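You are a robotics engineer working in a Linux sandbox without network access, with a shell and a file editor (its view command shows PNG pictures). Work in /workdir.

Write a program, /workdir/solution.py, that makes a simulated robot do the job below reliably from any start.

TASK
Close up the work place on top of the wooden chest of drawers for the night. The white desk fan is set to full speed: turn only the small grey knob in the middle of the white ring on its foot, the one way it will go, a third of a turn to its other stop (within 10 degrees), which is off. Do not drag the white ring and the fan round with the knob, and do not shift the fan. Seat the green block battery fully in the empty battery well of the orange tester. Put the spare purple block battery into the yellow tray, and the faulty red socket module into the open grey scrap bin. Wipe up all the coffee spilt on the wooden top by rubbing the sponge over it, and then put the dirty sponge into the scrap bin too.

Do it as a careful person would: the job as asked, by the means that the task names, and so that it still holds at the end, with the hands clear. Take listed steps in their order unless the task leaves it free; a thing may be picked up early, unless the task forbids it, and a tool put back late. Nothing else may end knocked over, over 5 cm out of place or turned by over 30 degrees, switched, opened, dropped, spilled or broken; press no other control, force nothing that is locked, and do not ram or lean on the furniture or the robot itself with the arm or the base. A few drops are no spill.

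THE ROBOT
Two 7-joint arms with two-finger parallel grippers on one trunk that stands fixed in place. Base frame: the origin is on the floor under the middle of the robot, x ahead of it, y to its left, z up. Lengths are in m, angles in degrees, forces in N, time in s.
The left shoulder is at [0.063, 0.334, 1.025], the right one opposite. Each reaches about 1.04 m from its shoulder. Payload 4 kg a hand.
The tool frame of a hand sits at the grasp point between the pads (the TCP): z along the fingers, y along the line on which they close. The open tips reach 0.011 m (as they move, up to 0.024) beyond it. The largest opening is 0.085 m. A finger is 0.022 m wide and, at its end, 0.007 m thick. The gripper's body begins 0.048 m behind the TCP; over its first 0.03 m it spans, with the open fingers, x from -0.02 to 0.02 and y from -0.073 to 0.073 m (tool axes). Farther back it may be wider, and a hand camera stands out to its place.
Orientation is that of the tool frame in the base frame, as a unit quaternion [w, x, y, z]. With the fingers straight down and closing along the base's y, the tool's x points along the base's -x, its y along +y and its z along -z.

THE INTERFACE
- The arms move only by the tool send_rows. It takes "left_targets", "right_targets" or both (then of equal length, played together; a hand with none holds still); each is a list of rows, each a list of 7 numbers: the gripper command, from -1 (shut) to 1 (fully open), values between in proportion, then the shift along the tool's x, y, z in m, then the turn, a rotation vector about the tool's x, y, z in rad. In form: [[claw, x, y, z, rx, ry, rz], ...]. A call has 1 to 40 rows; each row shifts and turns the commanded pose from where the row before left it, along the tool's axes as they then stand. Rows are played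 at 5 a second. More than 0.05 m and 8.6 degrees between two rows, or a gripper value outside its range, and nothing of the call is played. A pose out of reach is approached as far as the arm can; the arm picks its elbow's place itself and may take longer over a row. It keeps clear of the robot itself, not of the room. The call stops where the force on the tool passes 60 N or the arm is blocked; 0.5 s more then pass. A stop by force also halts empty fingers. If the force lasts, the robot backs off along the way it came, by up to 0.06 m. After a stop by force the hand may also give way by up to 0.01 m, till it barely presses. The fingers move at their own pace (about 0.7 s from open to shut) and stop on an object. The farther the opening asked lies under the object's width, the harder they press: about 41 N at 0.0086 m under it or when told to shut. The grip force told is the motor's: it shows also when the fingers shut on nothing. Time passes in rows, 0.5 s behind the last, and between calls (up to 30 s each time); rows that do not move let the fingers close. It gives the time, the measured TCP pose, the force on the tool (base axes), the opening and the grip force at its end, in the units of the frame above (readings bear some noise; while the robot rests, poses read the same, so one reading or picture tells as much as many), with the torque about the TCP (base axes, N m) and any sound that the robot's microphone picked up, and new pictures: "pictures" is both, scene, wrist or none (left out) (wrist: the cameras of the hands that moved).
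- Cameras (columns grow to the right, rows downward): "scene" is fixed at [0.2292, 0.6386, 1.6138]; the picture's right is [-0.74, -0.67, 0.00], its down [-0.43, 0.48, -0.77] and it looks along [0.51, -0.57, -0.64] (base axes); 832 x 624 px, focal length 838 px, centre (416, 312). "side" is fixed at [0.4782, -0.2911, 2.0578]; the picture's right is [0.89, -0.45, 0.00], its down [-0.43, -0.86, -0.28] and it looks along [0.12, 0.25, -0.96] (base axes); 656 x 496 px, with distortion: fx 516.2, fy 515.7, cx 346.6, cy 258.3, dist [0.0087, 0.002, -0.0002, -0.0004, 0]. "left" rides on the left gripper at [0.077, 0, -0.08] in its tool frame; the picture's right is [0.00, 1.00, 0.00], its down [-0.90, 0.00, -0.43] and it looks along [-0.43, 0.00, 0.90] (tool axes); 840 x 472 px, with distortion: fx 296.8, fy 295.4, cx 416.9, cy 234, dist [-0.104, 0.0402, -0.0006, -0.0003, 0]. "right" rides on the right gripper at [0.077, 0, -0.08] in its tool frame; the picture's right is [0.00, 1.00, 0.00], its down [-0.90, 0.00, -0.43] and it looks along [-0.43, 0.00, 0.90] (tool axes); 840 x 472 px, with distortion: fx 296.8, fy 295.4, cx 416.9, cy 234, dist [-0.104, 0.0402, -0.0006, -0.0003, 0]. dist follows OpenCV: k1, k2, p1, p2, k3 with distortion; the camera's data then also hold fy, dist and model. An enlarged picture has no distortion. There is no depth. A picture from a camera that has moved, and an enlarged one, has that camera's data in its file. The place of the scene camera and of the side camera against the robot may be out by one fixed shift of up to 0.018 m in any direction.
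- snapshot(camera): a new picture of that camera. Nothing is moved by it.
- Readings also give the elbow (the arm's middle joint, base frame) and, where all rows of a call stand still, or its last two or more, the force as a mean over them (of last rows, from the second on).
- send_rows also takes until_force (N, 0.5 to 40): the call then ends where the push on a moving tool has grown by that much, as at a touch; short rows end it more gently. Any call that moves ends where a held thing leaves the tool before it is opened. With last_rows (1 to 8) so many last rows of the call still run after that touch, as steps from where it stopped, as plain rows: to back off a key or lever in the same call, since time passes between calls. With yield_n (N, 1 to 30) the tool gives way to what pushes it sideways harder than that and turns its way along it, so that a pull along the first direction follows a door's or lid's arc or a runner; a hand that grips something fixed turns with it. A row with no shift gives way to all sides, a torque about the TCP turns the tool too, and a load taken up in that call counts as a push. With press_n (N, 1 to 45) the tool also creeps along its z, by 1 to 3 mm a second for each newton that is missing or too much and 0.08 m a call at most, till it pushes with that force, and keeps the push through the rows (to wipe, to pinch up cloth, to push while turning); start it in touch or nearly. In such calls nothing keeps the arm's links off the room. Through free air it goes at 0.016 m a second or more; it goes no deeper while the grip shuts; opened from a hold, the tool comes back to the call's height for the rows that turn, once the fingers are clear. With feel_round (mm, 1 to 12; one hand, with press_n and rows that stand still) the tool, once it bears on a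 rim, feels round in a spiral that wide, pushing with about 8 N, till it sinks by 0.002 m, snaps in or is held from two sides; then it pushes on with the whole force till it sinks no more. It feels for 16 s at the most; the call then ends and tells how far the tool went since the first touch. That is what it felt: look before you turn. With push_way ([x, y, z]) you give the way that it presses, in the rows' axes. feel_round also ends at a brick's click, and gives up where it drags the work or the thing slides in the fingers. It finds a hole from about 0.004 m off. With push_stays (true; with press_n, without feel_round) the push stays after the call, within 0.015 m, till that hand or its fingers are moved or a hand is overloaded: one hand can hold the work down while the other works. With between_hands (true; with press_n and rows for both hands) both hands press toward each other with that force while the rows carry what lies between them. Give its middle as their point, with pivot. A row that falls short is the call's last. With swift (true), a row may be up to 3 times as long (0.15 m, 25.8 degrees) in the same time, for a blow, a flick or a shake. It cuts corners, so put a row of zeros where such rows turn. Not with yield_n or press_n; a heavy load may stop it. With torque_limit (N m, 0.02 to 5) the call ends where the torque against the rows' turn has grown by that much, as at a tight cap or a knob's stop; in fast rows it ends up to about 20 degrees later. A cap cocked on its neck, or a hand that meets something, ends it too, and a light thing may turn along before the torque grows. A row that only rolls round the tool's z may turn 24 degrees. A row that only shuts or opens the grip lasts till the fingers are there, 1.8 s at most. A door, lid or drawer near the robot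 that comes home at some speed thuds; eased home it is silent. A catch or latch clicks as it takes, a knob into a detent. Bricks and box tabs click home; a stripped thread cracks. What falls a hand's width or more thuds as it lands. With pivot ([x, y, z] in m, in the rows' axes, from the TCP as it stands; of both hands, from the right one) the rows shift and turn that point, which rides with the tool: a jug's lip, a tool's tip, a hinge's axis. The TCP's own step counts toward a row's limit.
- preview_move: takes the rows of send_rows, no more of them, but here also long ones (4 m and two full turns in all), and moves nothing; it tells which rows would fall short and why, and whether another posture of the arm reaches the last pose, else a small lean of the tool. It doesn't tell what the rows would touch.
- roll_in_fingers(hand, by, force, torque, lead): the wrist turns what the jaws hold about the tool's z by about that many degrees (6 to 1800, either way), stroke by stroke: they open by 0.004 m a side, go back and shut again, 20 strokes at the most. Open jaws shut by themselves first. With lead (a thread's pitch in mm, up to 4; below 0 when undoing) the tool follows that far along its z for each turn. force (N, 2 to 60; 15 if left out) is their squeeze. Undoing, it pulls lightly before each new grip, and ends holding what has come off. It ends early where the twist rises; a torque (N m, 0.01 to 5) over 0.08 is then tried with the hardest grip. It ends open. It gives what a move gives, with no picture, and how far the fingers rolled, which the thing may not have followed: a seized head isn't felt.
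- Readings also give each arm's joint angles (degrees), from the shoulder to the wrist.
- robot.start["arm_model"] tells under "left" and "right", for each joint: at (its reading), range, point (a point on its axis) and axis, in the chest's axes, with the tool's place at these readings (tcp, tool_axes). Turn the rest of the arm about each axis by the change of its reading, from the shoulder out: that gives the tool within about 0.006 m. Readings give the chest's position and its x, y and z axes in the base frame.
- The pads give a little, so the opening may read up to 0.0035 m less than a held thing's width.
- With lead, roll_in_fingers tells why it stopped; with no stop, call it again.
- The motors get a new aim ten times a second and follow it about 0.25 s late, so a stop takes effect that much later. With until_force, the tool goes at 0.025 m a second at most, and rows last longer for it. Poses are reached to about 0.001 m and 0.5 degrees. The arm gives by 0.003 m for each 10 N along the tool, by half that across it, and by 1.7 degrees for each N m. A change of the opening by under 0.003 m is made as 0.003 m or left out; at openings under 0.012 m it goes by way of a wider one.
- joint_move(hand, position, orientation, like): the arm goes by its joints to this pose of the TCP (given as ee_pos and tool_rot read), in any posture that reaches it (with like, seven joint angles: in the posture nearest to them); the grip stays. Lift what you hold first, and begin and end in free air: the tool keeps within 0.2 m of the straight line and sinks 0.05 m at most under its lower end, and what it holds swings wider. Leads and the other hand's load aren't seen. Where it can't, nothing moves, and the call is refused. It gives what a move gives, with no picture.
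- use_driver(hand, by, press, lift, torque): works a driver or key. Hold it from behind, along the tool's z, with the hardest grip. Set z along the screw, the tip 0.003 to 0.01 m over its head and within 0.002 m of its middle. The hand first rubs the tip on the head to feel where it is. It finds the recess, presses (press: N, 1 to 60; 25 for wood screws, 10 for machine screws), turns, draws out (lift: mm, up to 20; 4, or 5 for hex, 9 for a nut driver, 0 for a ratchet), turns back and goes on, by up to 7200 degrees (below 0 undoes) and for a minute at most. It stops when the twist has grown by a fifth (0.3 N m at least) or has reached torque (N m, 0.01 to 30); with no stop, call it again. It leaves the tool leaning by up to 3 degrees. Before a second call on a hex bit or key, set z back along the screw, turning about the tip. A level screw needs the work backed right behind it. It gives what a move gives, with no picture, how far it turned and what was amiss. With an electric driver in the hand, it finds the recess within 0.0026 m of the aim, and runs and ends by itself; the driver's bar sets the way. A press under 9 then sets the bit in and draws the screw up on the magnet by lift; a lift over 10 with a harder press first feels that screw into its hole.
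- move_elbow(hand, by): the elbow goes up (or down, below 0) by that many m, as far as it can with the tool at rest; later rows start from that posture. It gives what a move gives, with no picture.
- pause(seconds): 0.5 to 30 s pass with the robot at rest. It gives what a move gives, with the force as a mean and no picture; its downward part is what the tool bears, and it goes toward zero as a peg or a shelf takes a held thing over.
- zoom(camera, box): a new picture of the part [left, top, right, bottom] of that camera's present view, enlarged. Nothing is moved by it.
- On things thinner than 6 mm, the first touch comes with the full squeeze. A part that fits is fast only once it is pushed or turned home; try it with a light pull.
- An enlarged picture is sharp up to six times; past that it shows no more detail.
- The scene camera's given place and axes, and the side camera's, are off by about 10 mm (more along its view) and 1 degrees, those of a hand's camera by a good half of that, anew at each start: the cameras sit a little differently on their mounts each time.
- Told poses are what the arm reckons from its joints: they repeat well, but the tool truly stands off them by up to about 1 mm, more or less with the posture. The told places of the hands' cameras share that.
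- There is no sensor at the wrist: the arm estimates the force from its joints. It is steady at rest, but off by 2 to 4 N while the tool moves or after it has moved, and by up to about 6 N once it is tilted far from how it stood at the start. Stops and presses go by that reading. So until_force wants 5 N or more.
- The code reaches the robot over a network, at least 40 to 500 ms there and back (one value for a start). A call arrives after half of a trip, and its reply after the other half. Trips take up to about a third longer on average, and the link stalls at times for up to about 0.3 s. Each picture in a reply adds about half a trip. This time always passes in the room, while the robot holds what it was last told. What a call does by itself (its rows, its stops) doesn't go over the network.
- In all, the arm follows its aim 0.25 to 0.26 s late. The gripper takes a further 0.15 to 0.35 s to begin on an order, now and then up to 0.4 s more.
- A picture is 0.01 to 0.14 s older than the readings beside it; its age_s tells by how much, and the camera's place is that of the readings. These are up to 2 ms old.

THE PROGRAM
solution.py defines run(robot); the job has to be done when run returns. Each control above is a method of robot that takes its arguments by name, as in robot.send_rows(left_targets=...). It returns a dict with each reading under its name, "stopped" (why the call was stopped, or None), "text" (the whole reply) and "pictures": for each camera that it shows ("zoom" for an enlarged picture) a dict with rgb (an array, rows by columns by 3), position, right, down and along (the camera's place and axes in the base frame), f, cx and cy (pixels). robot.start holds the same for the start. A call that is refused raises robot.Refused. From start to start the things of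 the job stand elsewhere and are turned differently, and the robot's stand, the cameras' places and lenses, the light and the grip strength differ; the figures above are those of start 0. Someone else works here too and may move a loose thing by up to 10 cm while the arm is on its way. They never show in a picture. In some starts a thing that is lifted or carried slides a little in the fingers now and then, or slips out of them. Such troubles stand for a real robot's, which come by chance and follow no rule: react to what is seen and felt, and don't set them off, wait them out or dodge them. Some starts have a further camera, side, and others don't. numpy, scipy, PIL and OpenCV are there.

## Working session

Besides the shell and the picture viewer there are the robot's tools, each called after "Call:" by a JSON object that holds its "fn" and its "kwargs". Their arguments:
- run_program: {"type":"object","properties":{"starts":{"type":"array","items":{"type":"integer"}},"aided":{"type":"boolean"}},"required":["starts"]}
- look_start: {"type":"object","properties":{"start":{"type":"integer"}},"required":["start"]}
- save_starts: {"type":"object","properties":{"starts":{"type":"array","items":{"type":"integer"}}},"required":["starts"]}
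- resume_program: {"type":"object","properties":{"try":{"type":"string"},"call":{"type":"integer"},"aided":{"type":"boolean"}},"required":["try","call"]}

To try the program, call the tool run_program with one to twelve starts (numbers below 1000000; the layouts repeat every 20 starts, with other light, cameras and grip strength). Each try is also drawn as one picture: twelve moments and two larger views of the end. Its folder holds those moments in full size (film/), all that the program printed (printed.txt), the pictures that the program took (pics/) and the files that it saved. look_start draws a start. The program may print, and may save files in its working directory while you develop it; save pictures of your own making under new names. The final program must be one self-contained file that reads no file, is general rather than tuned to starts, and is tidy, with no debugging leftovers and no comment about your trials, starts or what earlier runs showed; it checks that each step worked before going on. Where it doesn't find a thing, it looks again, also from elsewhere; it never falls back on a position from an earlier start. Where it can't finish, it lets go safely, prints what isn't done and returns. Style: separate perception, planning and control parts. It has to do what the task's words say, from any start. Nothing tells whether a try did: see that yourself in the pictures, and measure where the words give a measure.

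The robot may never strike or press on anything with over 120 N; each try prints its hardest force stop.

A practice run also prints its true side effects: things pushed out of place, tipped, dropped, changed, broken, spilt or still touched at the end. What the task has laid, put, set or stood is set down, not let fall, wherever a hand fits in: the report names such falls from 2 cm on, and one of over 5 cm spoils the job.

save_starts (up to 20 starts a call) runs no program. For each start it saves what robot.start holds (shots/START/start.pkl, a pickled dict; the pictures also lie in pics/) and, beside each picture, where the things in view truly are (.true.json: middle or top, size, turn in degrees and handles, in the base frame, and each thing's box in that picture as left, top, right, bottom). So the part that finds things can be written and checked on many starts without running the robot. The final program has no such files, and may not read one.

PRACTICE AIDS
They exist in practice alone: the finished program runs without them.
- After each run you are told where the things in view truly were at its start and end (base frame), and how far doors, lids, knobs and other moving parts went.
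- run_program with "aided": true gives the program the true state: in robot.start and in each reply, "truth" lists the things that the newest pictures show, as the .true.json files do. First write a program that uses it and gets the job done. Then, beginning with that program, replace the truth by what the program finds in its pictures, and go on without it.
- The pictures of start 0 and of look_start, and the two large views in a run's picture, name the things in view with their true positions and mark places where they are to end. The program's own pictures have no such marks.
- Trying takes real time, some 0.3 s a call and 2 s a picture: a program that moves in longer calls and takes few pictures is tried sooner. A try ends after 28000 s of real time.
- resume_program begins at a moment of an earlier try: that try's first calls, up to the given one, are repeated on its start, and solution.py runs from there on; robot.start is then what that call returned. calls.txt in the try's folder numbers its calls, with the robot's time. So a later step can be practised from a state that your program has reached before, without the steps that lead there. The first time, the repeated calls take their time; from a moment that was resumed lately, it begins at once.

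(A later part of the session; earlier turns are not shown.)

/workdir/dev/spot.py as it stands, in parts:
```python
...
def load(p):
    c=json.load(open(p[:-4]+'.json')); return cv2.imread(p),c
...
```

View /workdir/view/spot052.png

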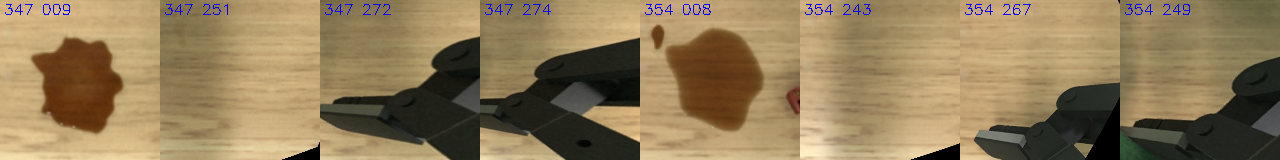

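View /workdir/view/strip347.png

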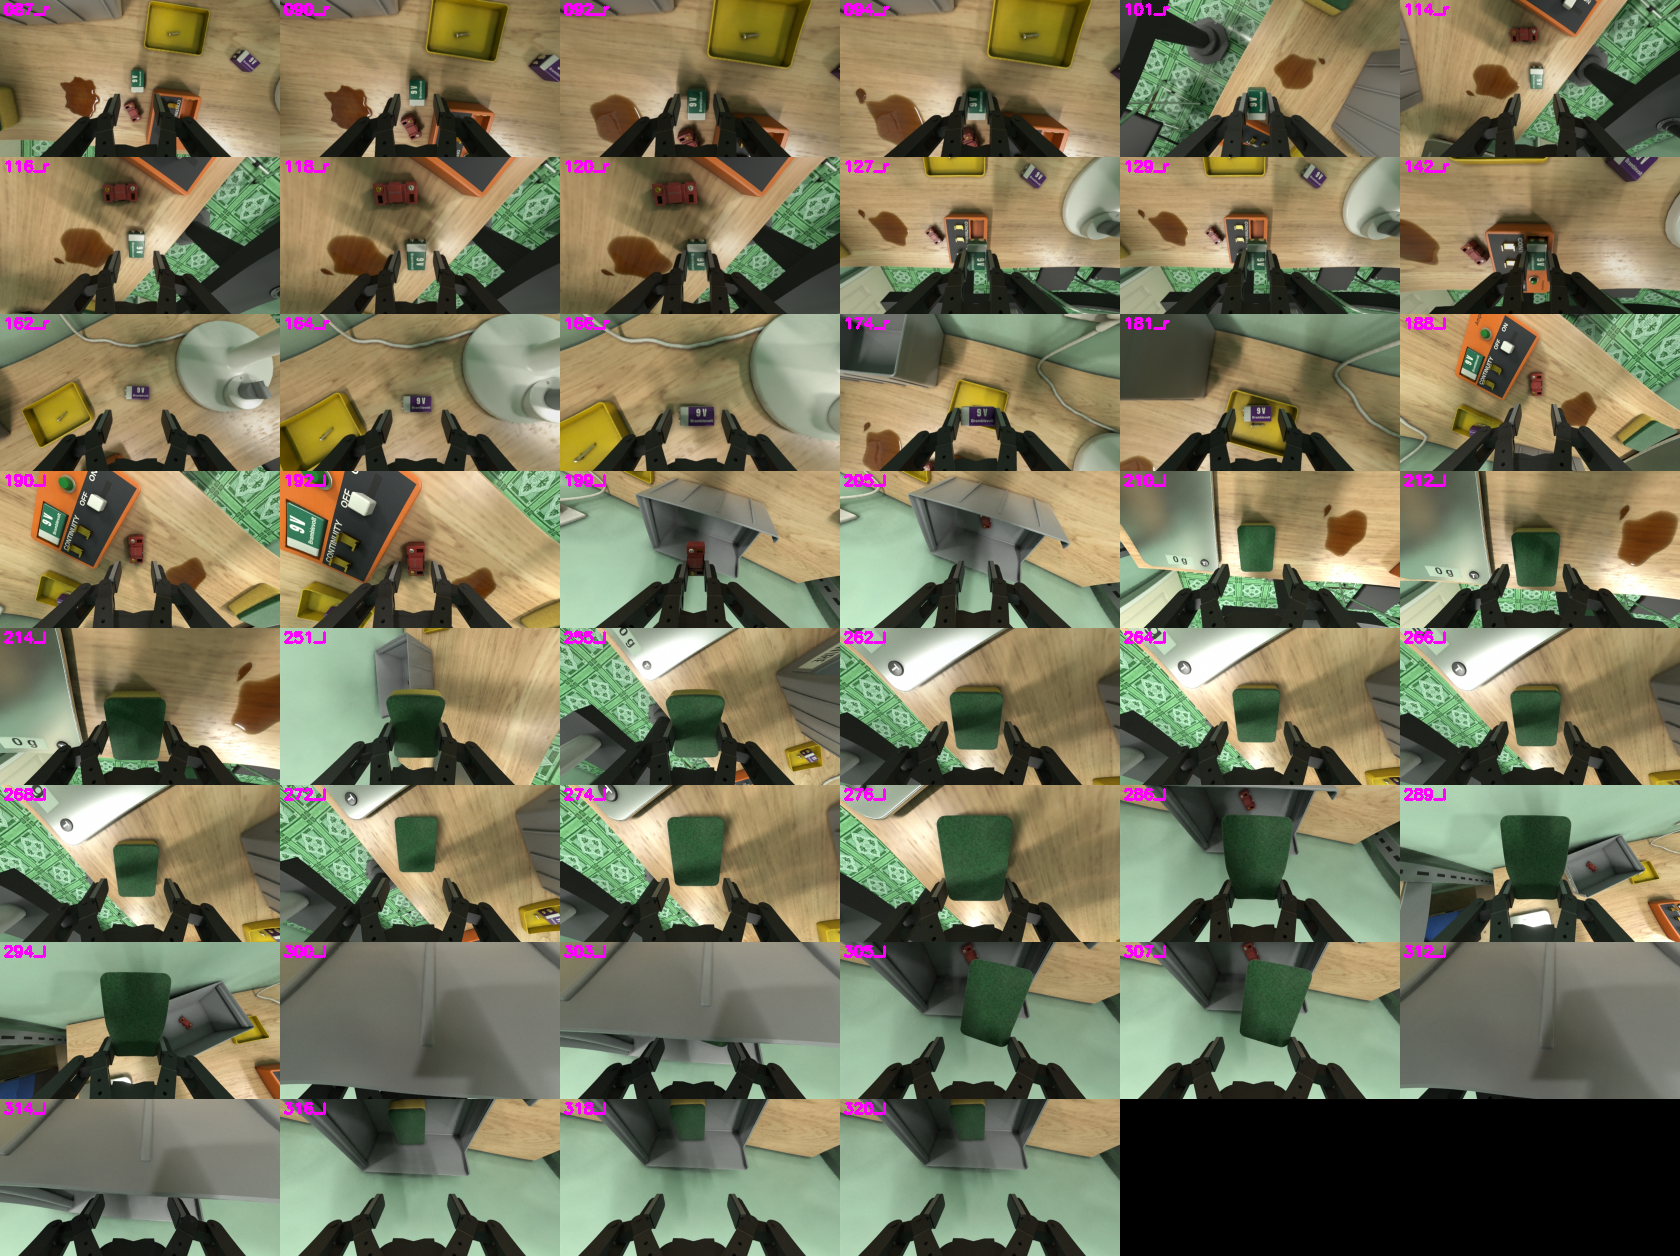

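View /workdir/view/strip354.png

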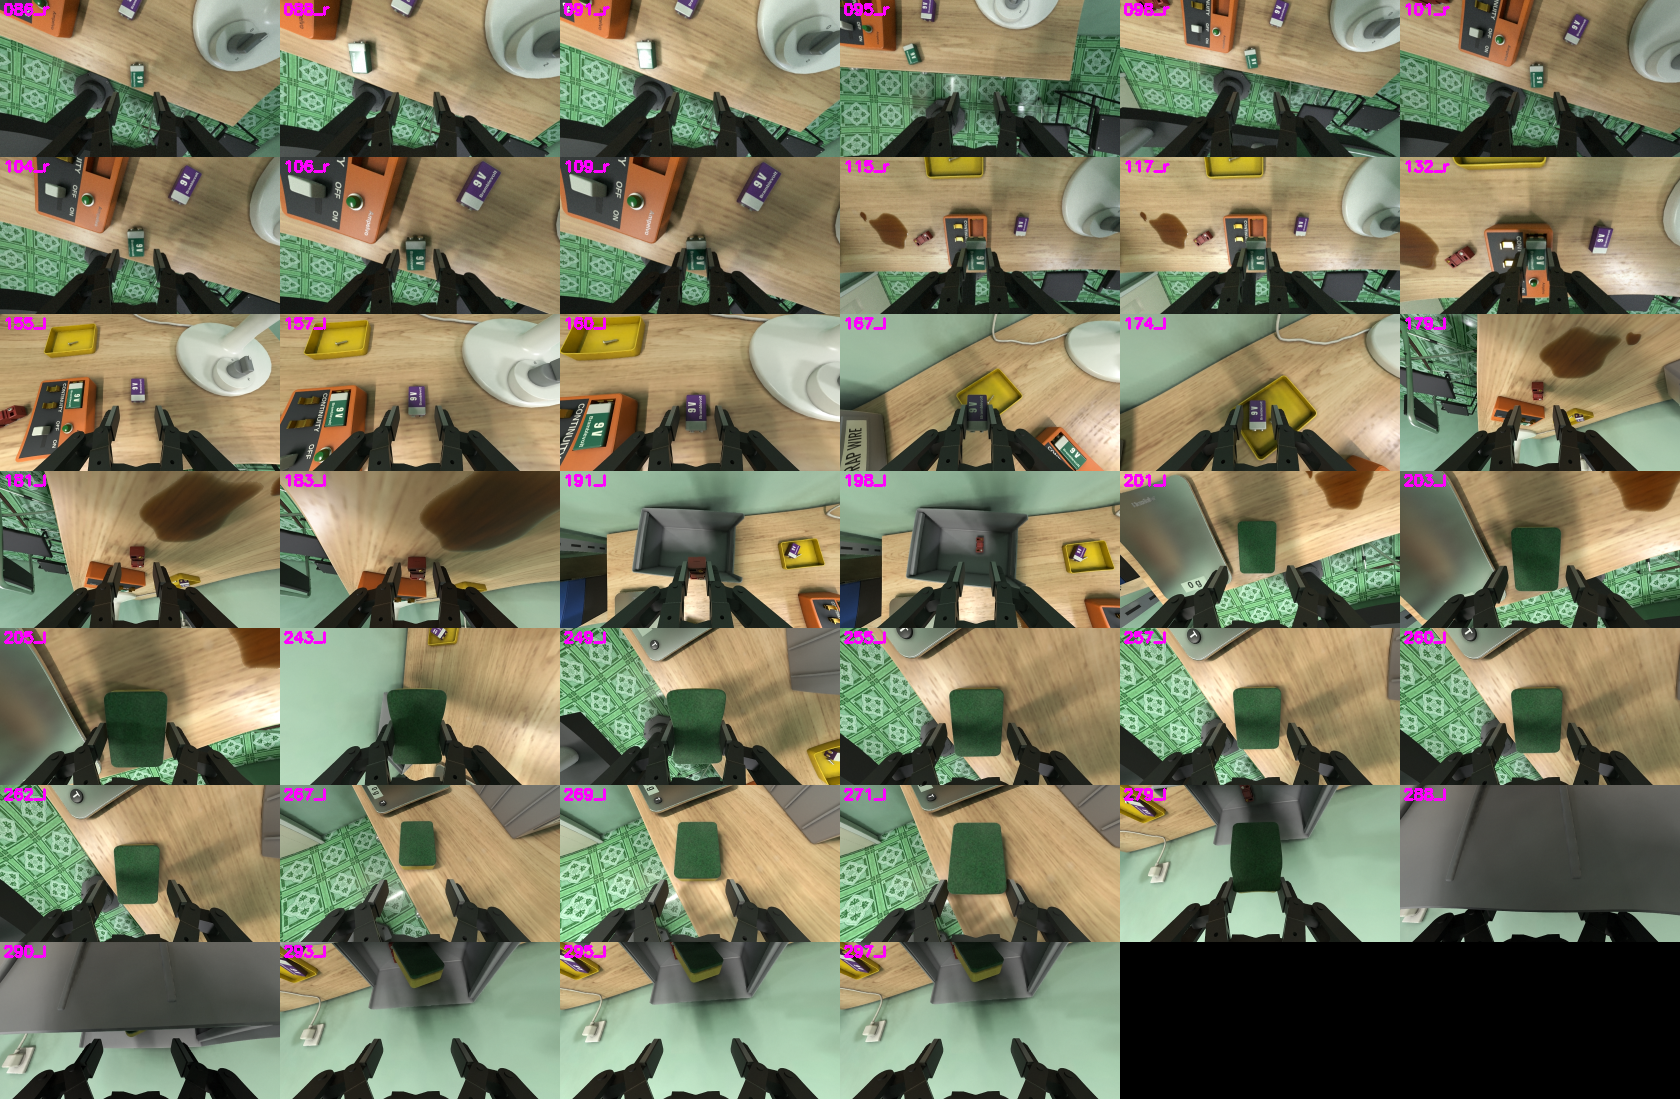

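```bash
cd /workdir && ls runs/052_start347 && sed -n 92,116p runs/052_start347/calls.txt | cut -c1-260; echo ....; sed -n 296,322p runs/052_start347/calls.txt | cut -c1-260
```

```text
calls.txt
film
film.png
pics
printed.txt
solution.py
92 154.3 s send_rows
93 154.5 s snapshot
94 156.0 s send_rows
95 156.2 s snapshot
96 158.7 s send_rows
97 158.8 s snapshot
98 161.2 s send_rows
99 161.4 s snapshot
100 161.7 s zoom
101 163.1 s send_rows
102 164.6 s send_rows
103 164.8 s preview_move
104 167.7 s send_rows
105 167.9 s snapshot
106 168.4 s zoom
107 168.7 s snapshot
108 169.0 s zoom
109 170.3 s preview_move
110 171.8 s send_rows
111 173.3 s send_rows
112 174.2 s send_rows
113 175.1 s send_rows
114 176.4 s send_rows
115 177.6 s send_rows
116 179.3 s send_rows
....
```

```bash
cd /workdir && grep -n "^def \|^class \|    def " solution.py | sed -n 1,260p | grep -i -E "green|seat|regrip|regrasp|turn|set_down|put|sponge|nudge|tuck|press"; wc -l solution.py; grep -n -E "open\(|np\.load|imread|imwrite|pickle|truth" solution.py
```

```text
64:def turned(pose, yaw):
166:def interpolate(side, start, end, step=0.04, turn=7.5):
434:def is_green(view):
442:def is_sponge(view):
447:def is_blue_green(view):
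880:def sponge_rides_along(before, after, resting):
1209:def chain(side, waypoints, step, turn):
1658:def set_downs(kind, rested, scene, grasps):
1665:def plan_set_down(kind, rested, scene, grasp):
1672:def plan_transfer(goal, pose, scene, regrasp_cost=REGRASP_COST, holding=None):
2157:    def take(self, goal, regrasp_cost):
2589 solution.py
```

```bash
cd /workdir && ls runs/052_start347/pics | grep -v json | sed -n '/^09[0-9]/,/^12[0-9]/p' | tr '\n' ' '; echo; sed -n 70,100p runs/052_start347/calls.txt | cut -c1-120 | tr '\n' ';'; echo; sed -n 1650,1720p solution.py; python3 - <<'E'
import json,glob,os
for f in sorted(glob.glob('/workdir/runs/052_start347/pics/*right.json')):
    n=int(os.path.basename(f)[:3])
    if 90<=n<=122:
        d=json.load(open(f)); print(os.path.basename(f), [round(x,3) for x in d['position']], [round(x,2) for x in d['right']])
E
```

```text
090_right.png 092_right.png 094_right.png 095_zoom.png 101_right.png 114_right.png 116_right.png 118_right.png 120_right.png 
70 121.9 s send_rows;71 122.1 s snapshot;72 123.7 s send_rows;73 123.8 s snapshot;74 126.3 s send_rows;75 126.5 s snapshot;76 128.4 s send_rows;77 128.6 s snapshot;78 128.9 s zoom;79 130.3 s send_rows;80 131.6 s send_rows;81 131.8 s preview_move;82 136.6 s send_rows;83 136.7 s snapshot;84 137.1 s preview_move;85 138.4 s send_rows;86 140.2 s move_elbow;87 143.1 s send_rows;88 144.4 s send_rows;89 145.7 s send_rows;90 145.9 s preview_move;91 153.4 s send_rows;92 154.3 s send_rows;93 154.5 s snapshot;94 156.0 s send_rows;95 156.2 s snapshot;96 158.7 s send_rows;97 158.8 s snapshot;98 161.2 s send_rows;99 161.4 s snapshot;100 161.7 s zoom;
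    chosen = []
    for k in order[room[order] > 0.008]:
        if all(length(spots[k, :3, 3] - other[:3, 3]) > 0.06 for other in chosen):
            chosen.append(spots[k])
    places = [spot @ upright(0, 0, 0, yaw) for spot in chosen[:8] for yaw in range(0, 360, 20)]
    return np.array(places).reshape(-1, 4, 4)


def set_downs(kind, rested, scene, grasps):
    """Transfers that lay a thing on a free spot, on the face on which it rested."""
    places = free_places(kind, rested[:3, 3], scene)
    rise = np.abs(rested[2, :3]) @ kind.size / 2 - kind.size[2] / 2
    return transfers(OntoTable(kind, places @ frame(rise * Z, rested[:3, :3]), 0.0), grasps, rested, scene)


def plan_set_down(kind, rested, scene, grasp):
    found = set_downs(kind, rested, scene, [grasp])
    if not found:
        raise Trouble(f'no place was found to lay the {kind.name} down')
    return found[0]


def plan_transfer(goal, pose, scene, regrasp_cost=REGRASP_COST, holding=None):
    """Brings a thing to its goal, or first to a free spot where it can be taken better.

    pose tells how the thing rests, or rested before it was taken with the grasp in holding.
    """
    def options(grasps):
        return [replace(holding, cost=0.0)] if holding else ways_to_take(kind, pose, grasps, scene)

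    kind = goal.kind
    direct = transfers(goal, options(goal.grasps(pose)), pose, scene)[:1]
    if direct and direct[0].cost < regrasp_cost:
        return direct[0]
    flat = pose if abs(pose[2, 2]) > 0.9 else upright(*pose[:3, 3])
    suitable = [replace(grasp, side=side) for grasp in goal.grasps(flat) for side in SIDES]
    ideal = transfers(goal, suitable, flat, scene)[:12]
    places = free_places(kind, pose[:3, 3], scene) @ frame(rotation=spin(X, 180.0 * (flat[2, 2] < 0)))
    staged = []
    if ideal and len(places):
        onward = np.min([take_costs(way.grasp.side, kind, places, [way.grasp], scene)[:, 0]
                         + way.release.cost for way in ideal], axis=0)
        grasps = grasps_of(kind, pose, (0.004, 0.008))
        if flat is not pose:
            places = toppling(kind, np.vstack([places, places @ frame(rotation=spin(X, 180.0))]), pose)
            onward = np.concatenate([onward, onward + REGRASP_COST])
            grasps = [grasp for grasp in grasps if (places @ inverse(grasp.held))[:, 2, 2].min() < -0.75]
        staged = transfers(OntoTable(kind, places, onward + regrasp_cost), options(grasps)[:40], pose, scene)
    found = direct + staged or set_downs(kind, pose, scene, options(grasps_of(kind, pose))[:10])
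    return min(found, key=lambda transfer: transfer.cost, default=None)


# ---- Touching and turning ----

def plan_touches(points, scene):
    """The hand, and its poses, whose shut fingertips touch two points with one edge."""
    options, spheres = [], hand_spheres(0.0)
    for side, half_turn, pitch in itertools.product(SIDES, (0, 180), (-16, -8, 8, 16)):
        rotation = spin(Z, heading(points[1] - points[0]) + half_turn) @ FINGERS_DOWN @ spin(Y, pitch)
        edge = rotation @ (-0.011 * np.sign(rotation[2, 0]), 0.0, fingertip(0.0))
        tools = frame(points - edge, rotation)
        raised = shifted(tools, 0.022 * Z)
        cost = np.maximum(strain(side, tools), strain(side, raised)).max() + 2e-4 * abs(pitch)
        room = clearance(shifted(tools, 0.005 * Z), spheres, scene.solids([GREEN]))
        options.append((cost + tightness(room).max(), side, tools))
    cost, side, tools = min(options, key=lambda option: option[0])
    if cost == np.inf:
        raise Trouble('the battery in the well cannot be reached')
    return side, tools


090_right.json [0.775, 0.001, 0.997] [0.12, -0.99, 0.0]
092_right.json [0.784, 0.001, 0.968] [0.12, -0.99, 0.0]
094_right.json [0.783, 0.001, 0.968] [0.12, -0.99, 0.0]
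101_right.json [0.579, 0.091, 1.067] [0.87, 0.5, -0.01]
114_right.json [0.636, -0.009, 1.02] [-0.86, -0.5, 0.0]
116_right.json [0.636, -0.01, 0.981] [-0.86, -0.5, 0.0]
118_right.json [0.636, -0.01, 0.951] [-0.86, -0.5, 0.0]
120_right.json [0.636, -0.01, 0.951] [-0.87, -0.5, 0.0]
```

```bash
cd /workdir && sed -n 2150,2330p solution.py
```

```text
    def __init__(self, robot):
        super().__init__(robot)
        self.rested, self.close_up = None, None

    def holder(self, kind):
        return next((arm for arm in self.arms.values() if arm.load is kind), None)

    def take(self, goal, regrasp_cost):
        """Picks a thing up for a goal; gives the arm and the transfer."""
        kind, scene, strict = goal.kind, self.scene, True
        for _ in range(ATTEMPTS):
            pose = self.need(kind)
            transfer = plan_transfer(goal, pose, scene, regrasp_cost)
            if transfer is None and self.draw_out(kind):
                continue
            if transfer is None:
                self.look_again()
                raise Trouble(f'no way was found to take the {kind.name}')
            arm, grasp = self.use(transfer.grasp.side), transfer.grasp
            if (self.approach(arm, kind, grasp, strict)
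                    and self.pick(arm, kind, grasp.made(arm.pose, scene.poses[kind]))):
                return arm, transfer
            arm.set_opening(grasp.width + grasp.room)
            arm.withdraw(scene.table)
            if not self.update(kind, arm.look()):
                self.search(kind)
            stayed = not moved(scene.poses[kind], pose, 0.006, 8.0)
            if stayed and not strict:
                scene.shunned.append(grasp.tool(pose))
            strict = not stayed
        raise Trouble(f'the {kind.name} could not be taken')

    def draw_out(self, kind):
        """Slides a thing that cannot be gripped where it lies into the open; tells whether there is a way to."""
        scene, planned = self.scene, self.scene.poses[kind]
        drag = plan_drag(kind, planned, scene)
        if drag is None:
            return False
        side, start, end = drag
        arm = self.use(side)
        arm.withdraw(scene.table)
        arm.set_opening(0.0)
        arm.travel(shifted(start, DRAG_RISE * Z), scene)
        if arm.feel(shifted(start, -0.012 * Z), DRAG_PUSH):
            arm.drag((end - start)[:3, 3])
        arm.settle(shifted(arm.pose, DRAG_RISE * Z), 0.003)
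        arm.withdraw(scene.table)
        self.tumbled.add(kind)
        if not moved(self.search(kind), planned, 0.01, 20.0):
            scene.shunned.append(start)
        return True

    def approach(self, arm, kind, grasp, strict):
        """Brings the open fingers round a thing, looking on the way; fails if it has been moved.

        If strict, it also fails where a picture does not show the thing well.
        """
        scene, planned = self.scene, self.scene.poses[kind]

        def still_there(view):
            return (self.update(kind, view) or not strict) and not differ(scene.poses[kind], planned, 0.006, 8.0)

        arm.asked = min(grasp.width + grasp.room, FULL_OPENING)
        arm.travel(within_reach(arm.side, backed(grasp.tool(planned), HOVER)), scene)
        view = arm.look()
        if not still_there(view) or strict and self.notice_changes(view, kind):
            return False
        arm.move(backed(grasp.tool(scene.poses[kind]), 0.03))
        if not still_there(arm.look()) or arm.feel(grasp.tool(scene.poses[kind])):
            return False
        return still_there(arm.look()) and not differ(arm.pose, grasp.tool(scene.poses[kind]), 0.004, 6.0)

    def pick(self, arm, kind, grasp):
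        """Closes the fingers and lifts what is between them; tells whether it is the thing."""
        if not arm.close_on(kind, grasp):
            return False
        self.rested = self.scene.poses.pop(kind)
        self.last_seen[kind] = self.rested[:3, 3]
        if kind is GREEN:
            self.close_up = self.look_at_load(arm), grasp.held
        arm.move(shifted(arm.aim, 0.012 * Z), 0.006)
        arm.move(lift_off(arm.side, arm.aim, arm.spheres(), self.scene.solids()), 0.01)
        return True

    def check_hold(self, arm):
        """Notes how far the green battery has slid in the fingers."""
        arm.grasp = replace(arm.grasp, held=find_held(GREEN, *self.close_up, self.look_at_load(arm)))

    @staticmethod
    def look_at_load(arm):
        return arm.zoom(arm.look(), hull_of(arm.pose @ arm.grasp.held, arm.load.size))

    def fetch(self, goal):
        """Gets a thing into a hand so that it suits its goal; gives the arm and the transfer."""
        regrasp_cost = REGRASP_COST
        for _ in range(5):
            arm = self.holder(goal.kind)
            if arm:
                transfer = plan_transfer(goal, self.rested, self.scene, regrasp_cost, arm.grasp)
                transfer = transfer or plan_set_down(goal.kind, self.rested, self.scene, arm.grasp)
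            else:
                arm, transfer = self.take(goal, regrasp_cost)
            if transfer.goal is goal:
                return arm, transfer
            self.deliver(arm, transfer)
            if not arm.load:
                regrasp_cost += REGRASP_COST
        self.look_again()
        raise Trouble(f'no suitable grip on the {goal.kind.name} was found')

    def line_up(self, arm, transfer):
        """Looks at the goal from above; gives the transfer as it then fits, or None."""
        scene, goal = self.scene, transfer.goal
        arm.travel(within_reach(arm.side, backed(transfer.release.entry, goal.stand_off)), scene)
        view = arm.look()
        changed = self.notice_changes(view)
        if goal.container is None:
            return None if changed else transfer
        planned = scene.poses[goal.container]
        if not self.update(goal.container, view):
            if moved(self.search(goal.container), planned, 0.012, 6.0):
                return None
        elif goal.container is TESTER:
            top = hull_of(scene.poses[TESTER], TESTER.size)[1::2]
            scene.poses[TESTER] = sharpen(TESTER, scene.poses[TESTER], [arm.zoom(view, top)])
        if goal.container is TESTER:
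            self.check_hold(arm)
        elif not changed and not moved(scene.poses[goal.container], planned, 0.004, 2.0):
            return transfer
        return next(iter(transfers(goal, [arm.grasp], self.rested, scene)), None)

    def deliver(self, arm, transfer):
        """Sets the thing in the hand down as planned, or keeps it if the way is not free."""
        transfer = self.line_up(arm, transfer)
        if transfer is None:
            return
        scene, goal, release = self.scene, transfer.goal, transfer.release
        arm.travel(release.entry, scene)
        if goal.container is TESTER:
            arrived = self.enter_well(arm, transfer.place)
        else:
            arm.feel(release.pose)
            arrived = arm.pose[2, 3] - release.pose[2, 3] < goal.leeway(release)
        if arrived:
            arm.let_go(goal.room)
            scene.poses[goal.kind] = settled(goal.kind, transfer.place)
            if goal.kind is SPONGE:
                self.leave_sponge(arm, release.entry, transfer.place[:3, 3] + (0.016 - release.fall) * Z)
        else:
            scene.shunned.append(release.pose)
        arm.move(release.entry, 0.015)

    @staticmethod
    def leave_sponge(arm, entry, resting):
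        """Rises from the sponge; if it hangs on a fingertip, the other finger strips it off low down."""
        def comes_along(end):
            arm.move(shifted(end, -0.015 * way), 0.015)
            before = arm.look()
            arm.move(end, 0.015)
            return sponge_rides_along(before, arm.look(before.gains), resting)

        way = (entry - arm.pose)[:3, 3] / (entry - arm.pose)[2, 3]
        perch, opening = shifted(arm.pose, 0.033 * way), arm.asked
        for _ in range(ATTEMPTS):
            if not comes_along(perch) and not comes_along(entry):
                return
            arm.move(perch, 0.015)
            arm.set_opening(0.0)
            arm.set_opening(opening)
        raise Trouble('the sponge clings to a finger')

    def enter_well(self, arm, place):
        """Brings the battery into the mouth of the well; tells whether both its ends are in."""
        tester = self.scene.poses[TESTER]
        for sideways in (0.0, 0.002, -0.002, 0.0035, -0.0035):
            above, *way = way_into_well(tester @ WELL, place, sideways) @ inverse(arm.grasp.held)
            arm.feel(above)
            arm.settle(above, 0.0005)
            for pose in way:
                if arm.feel(pose):
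                    break
```

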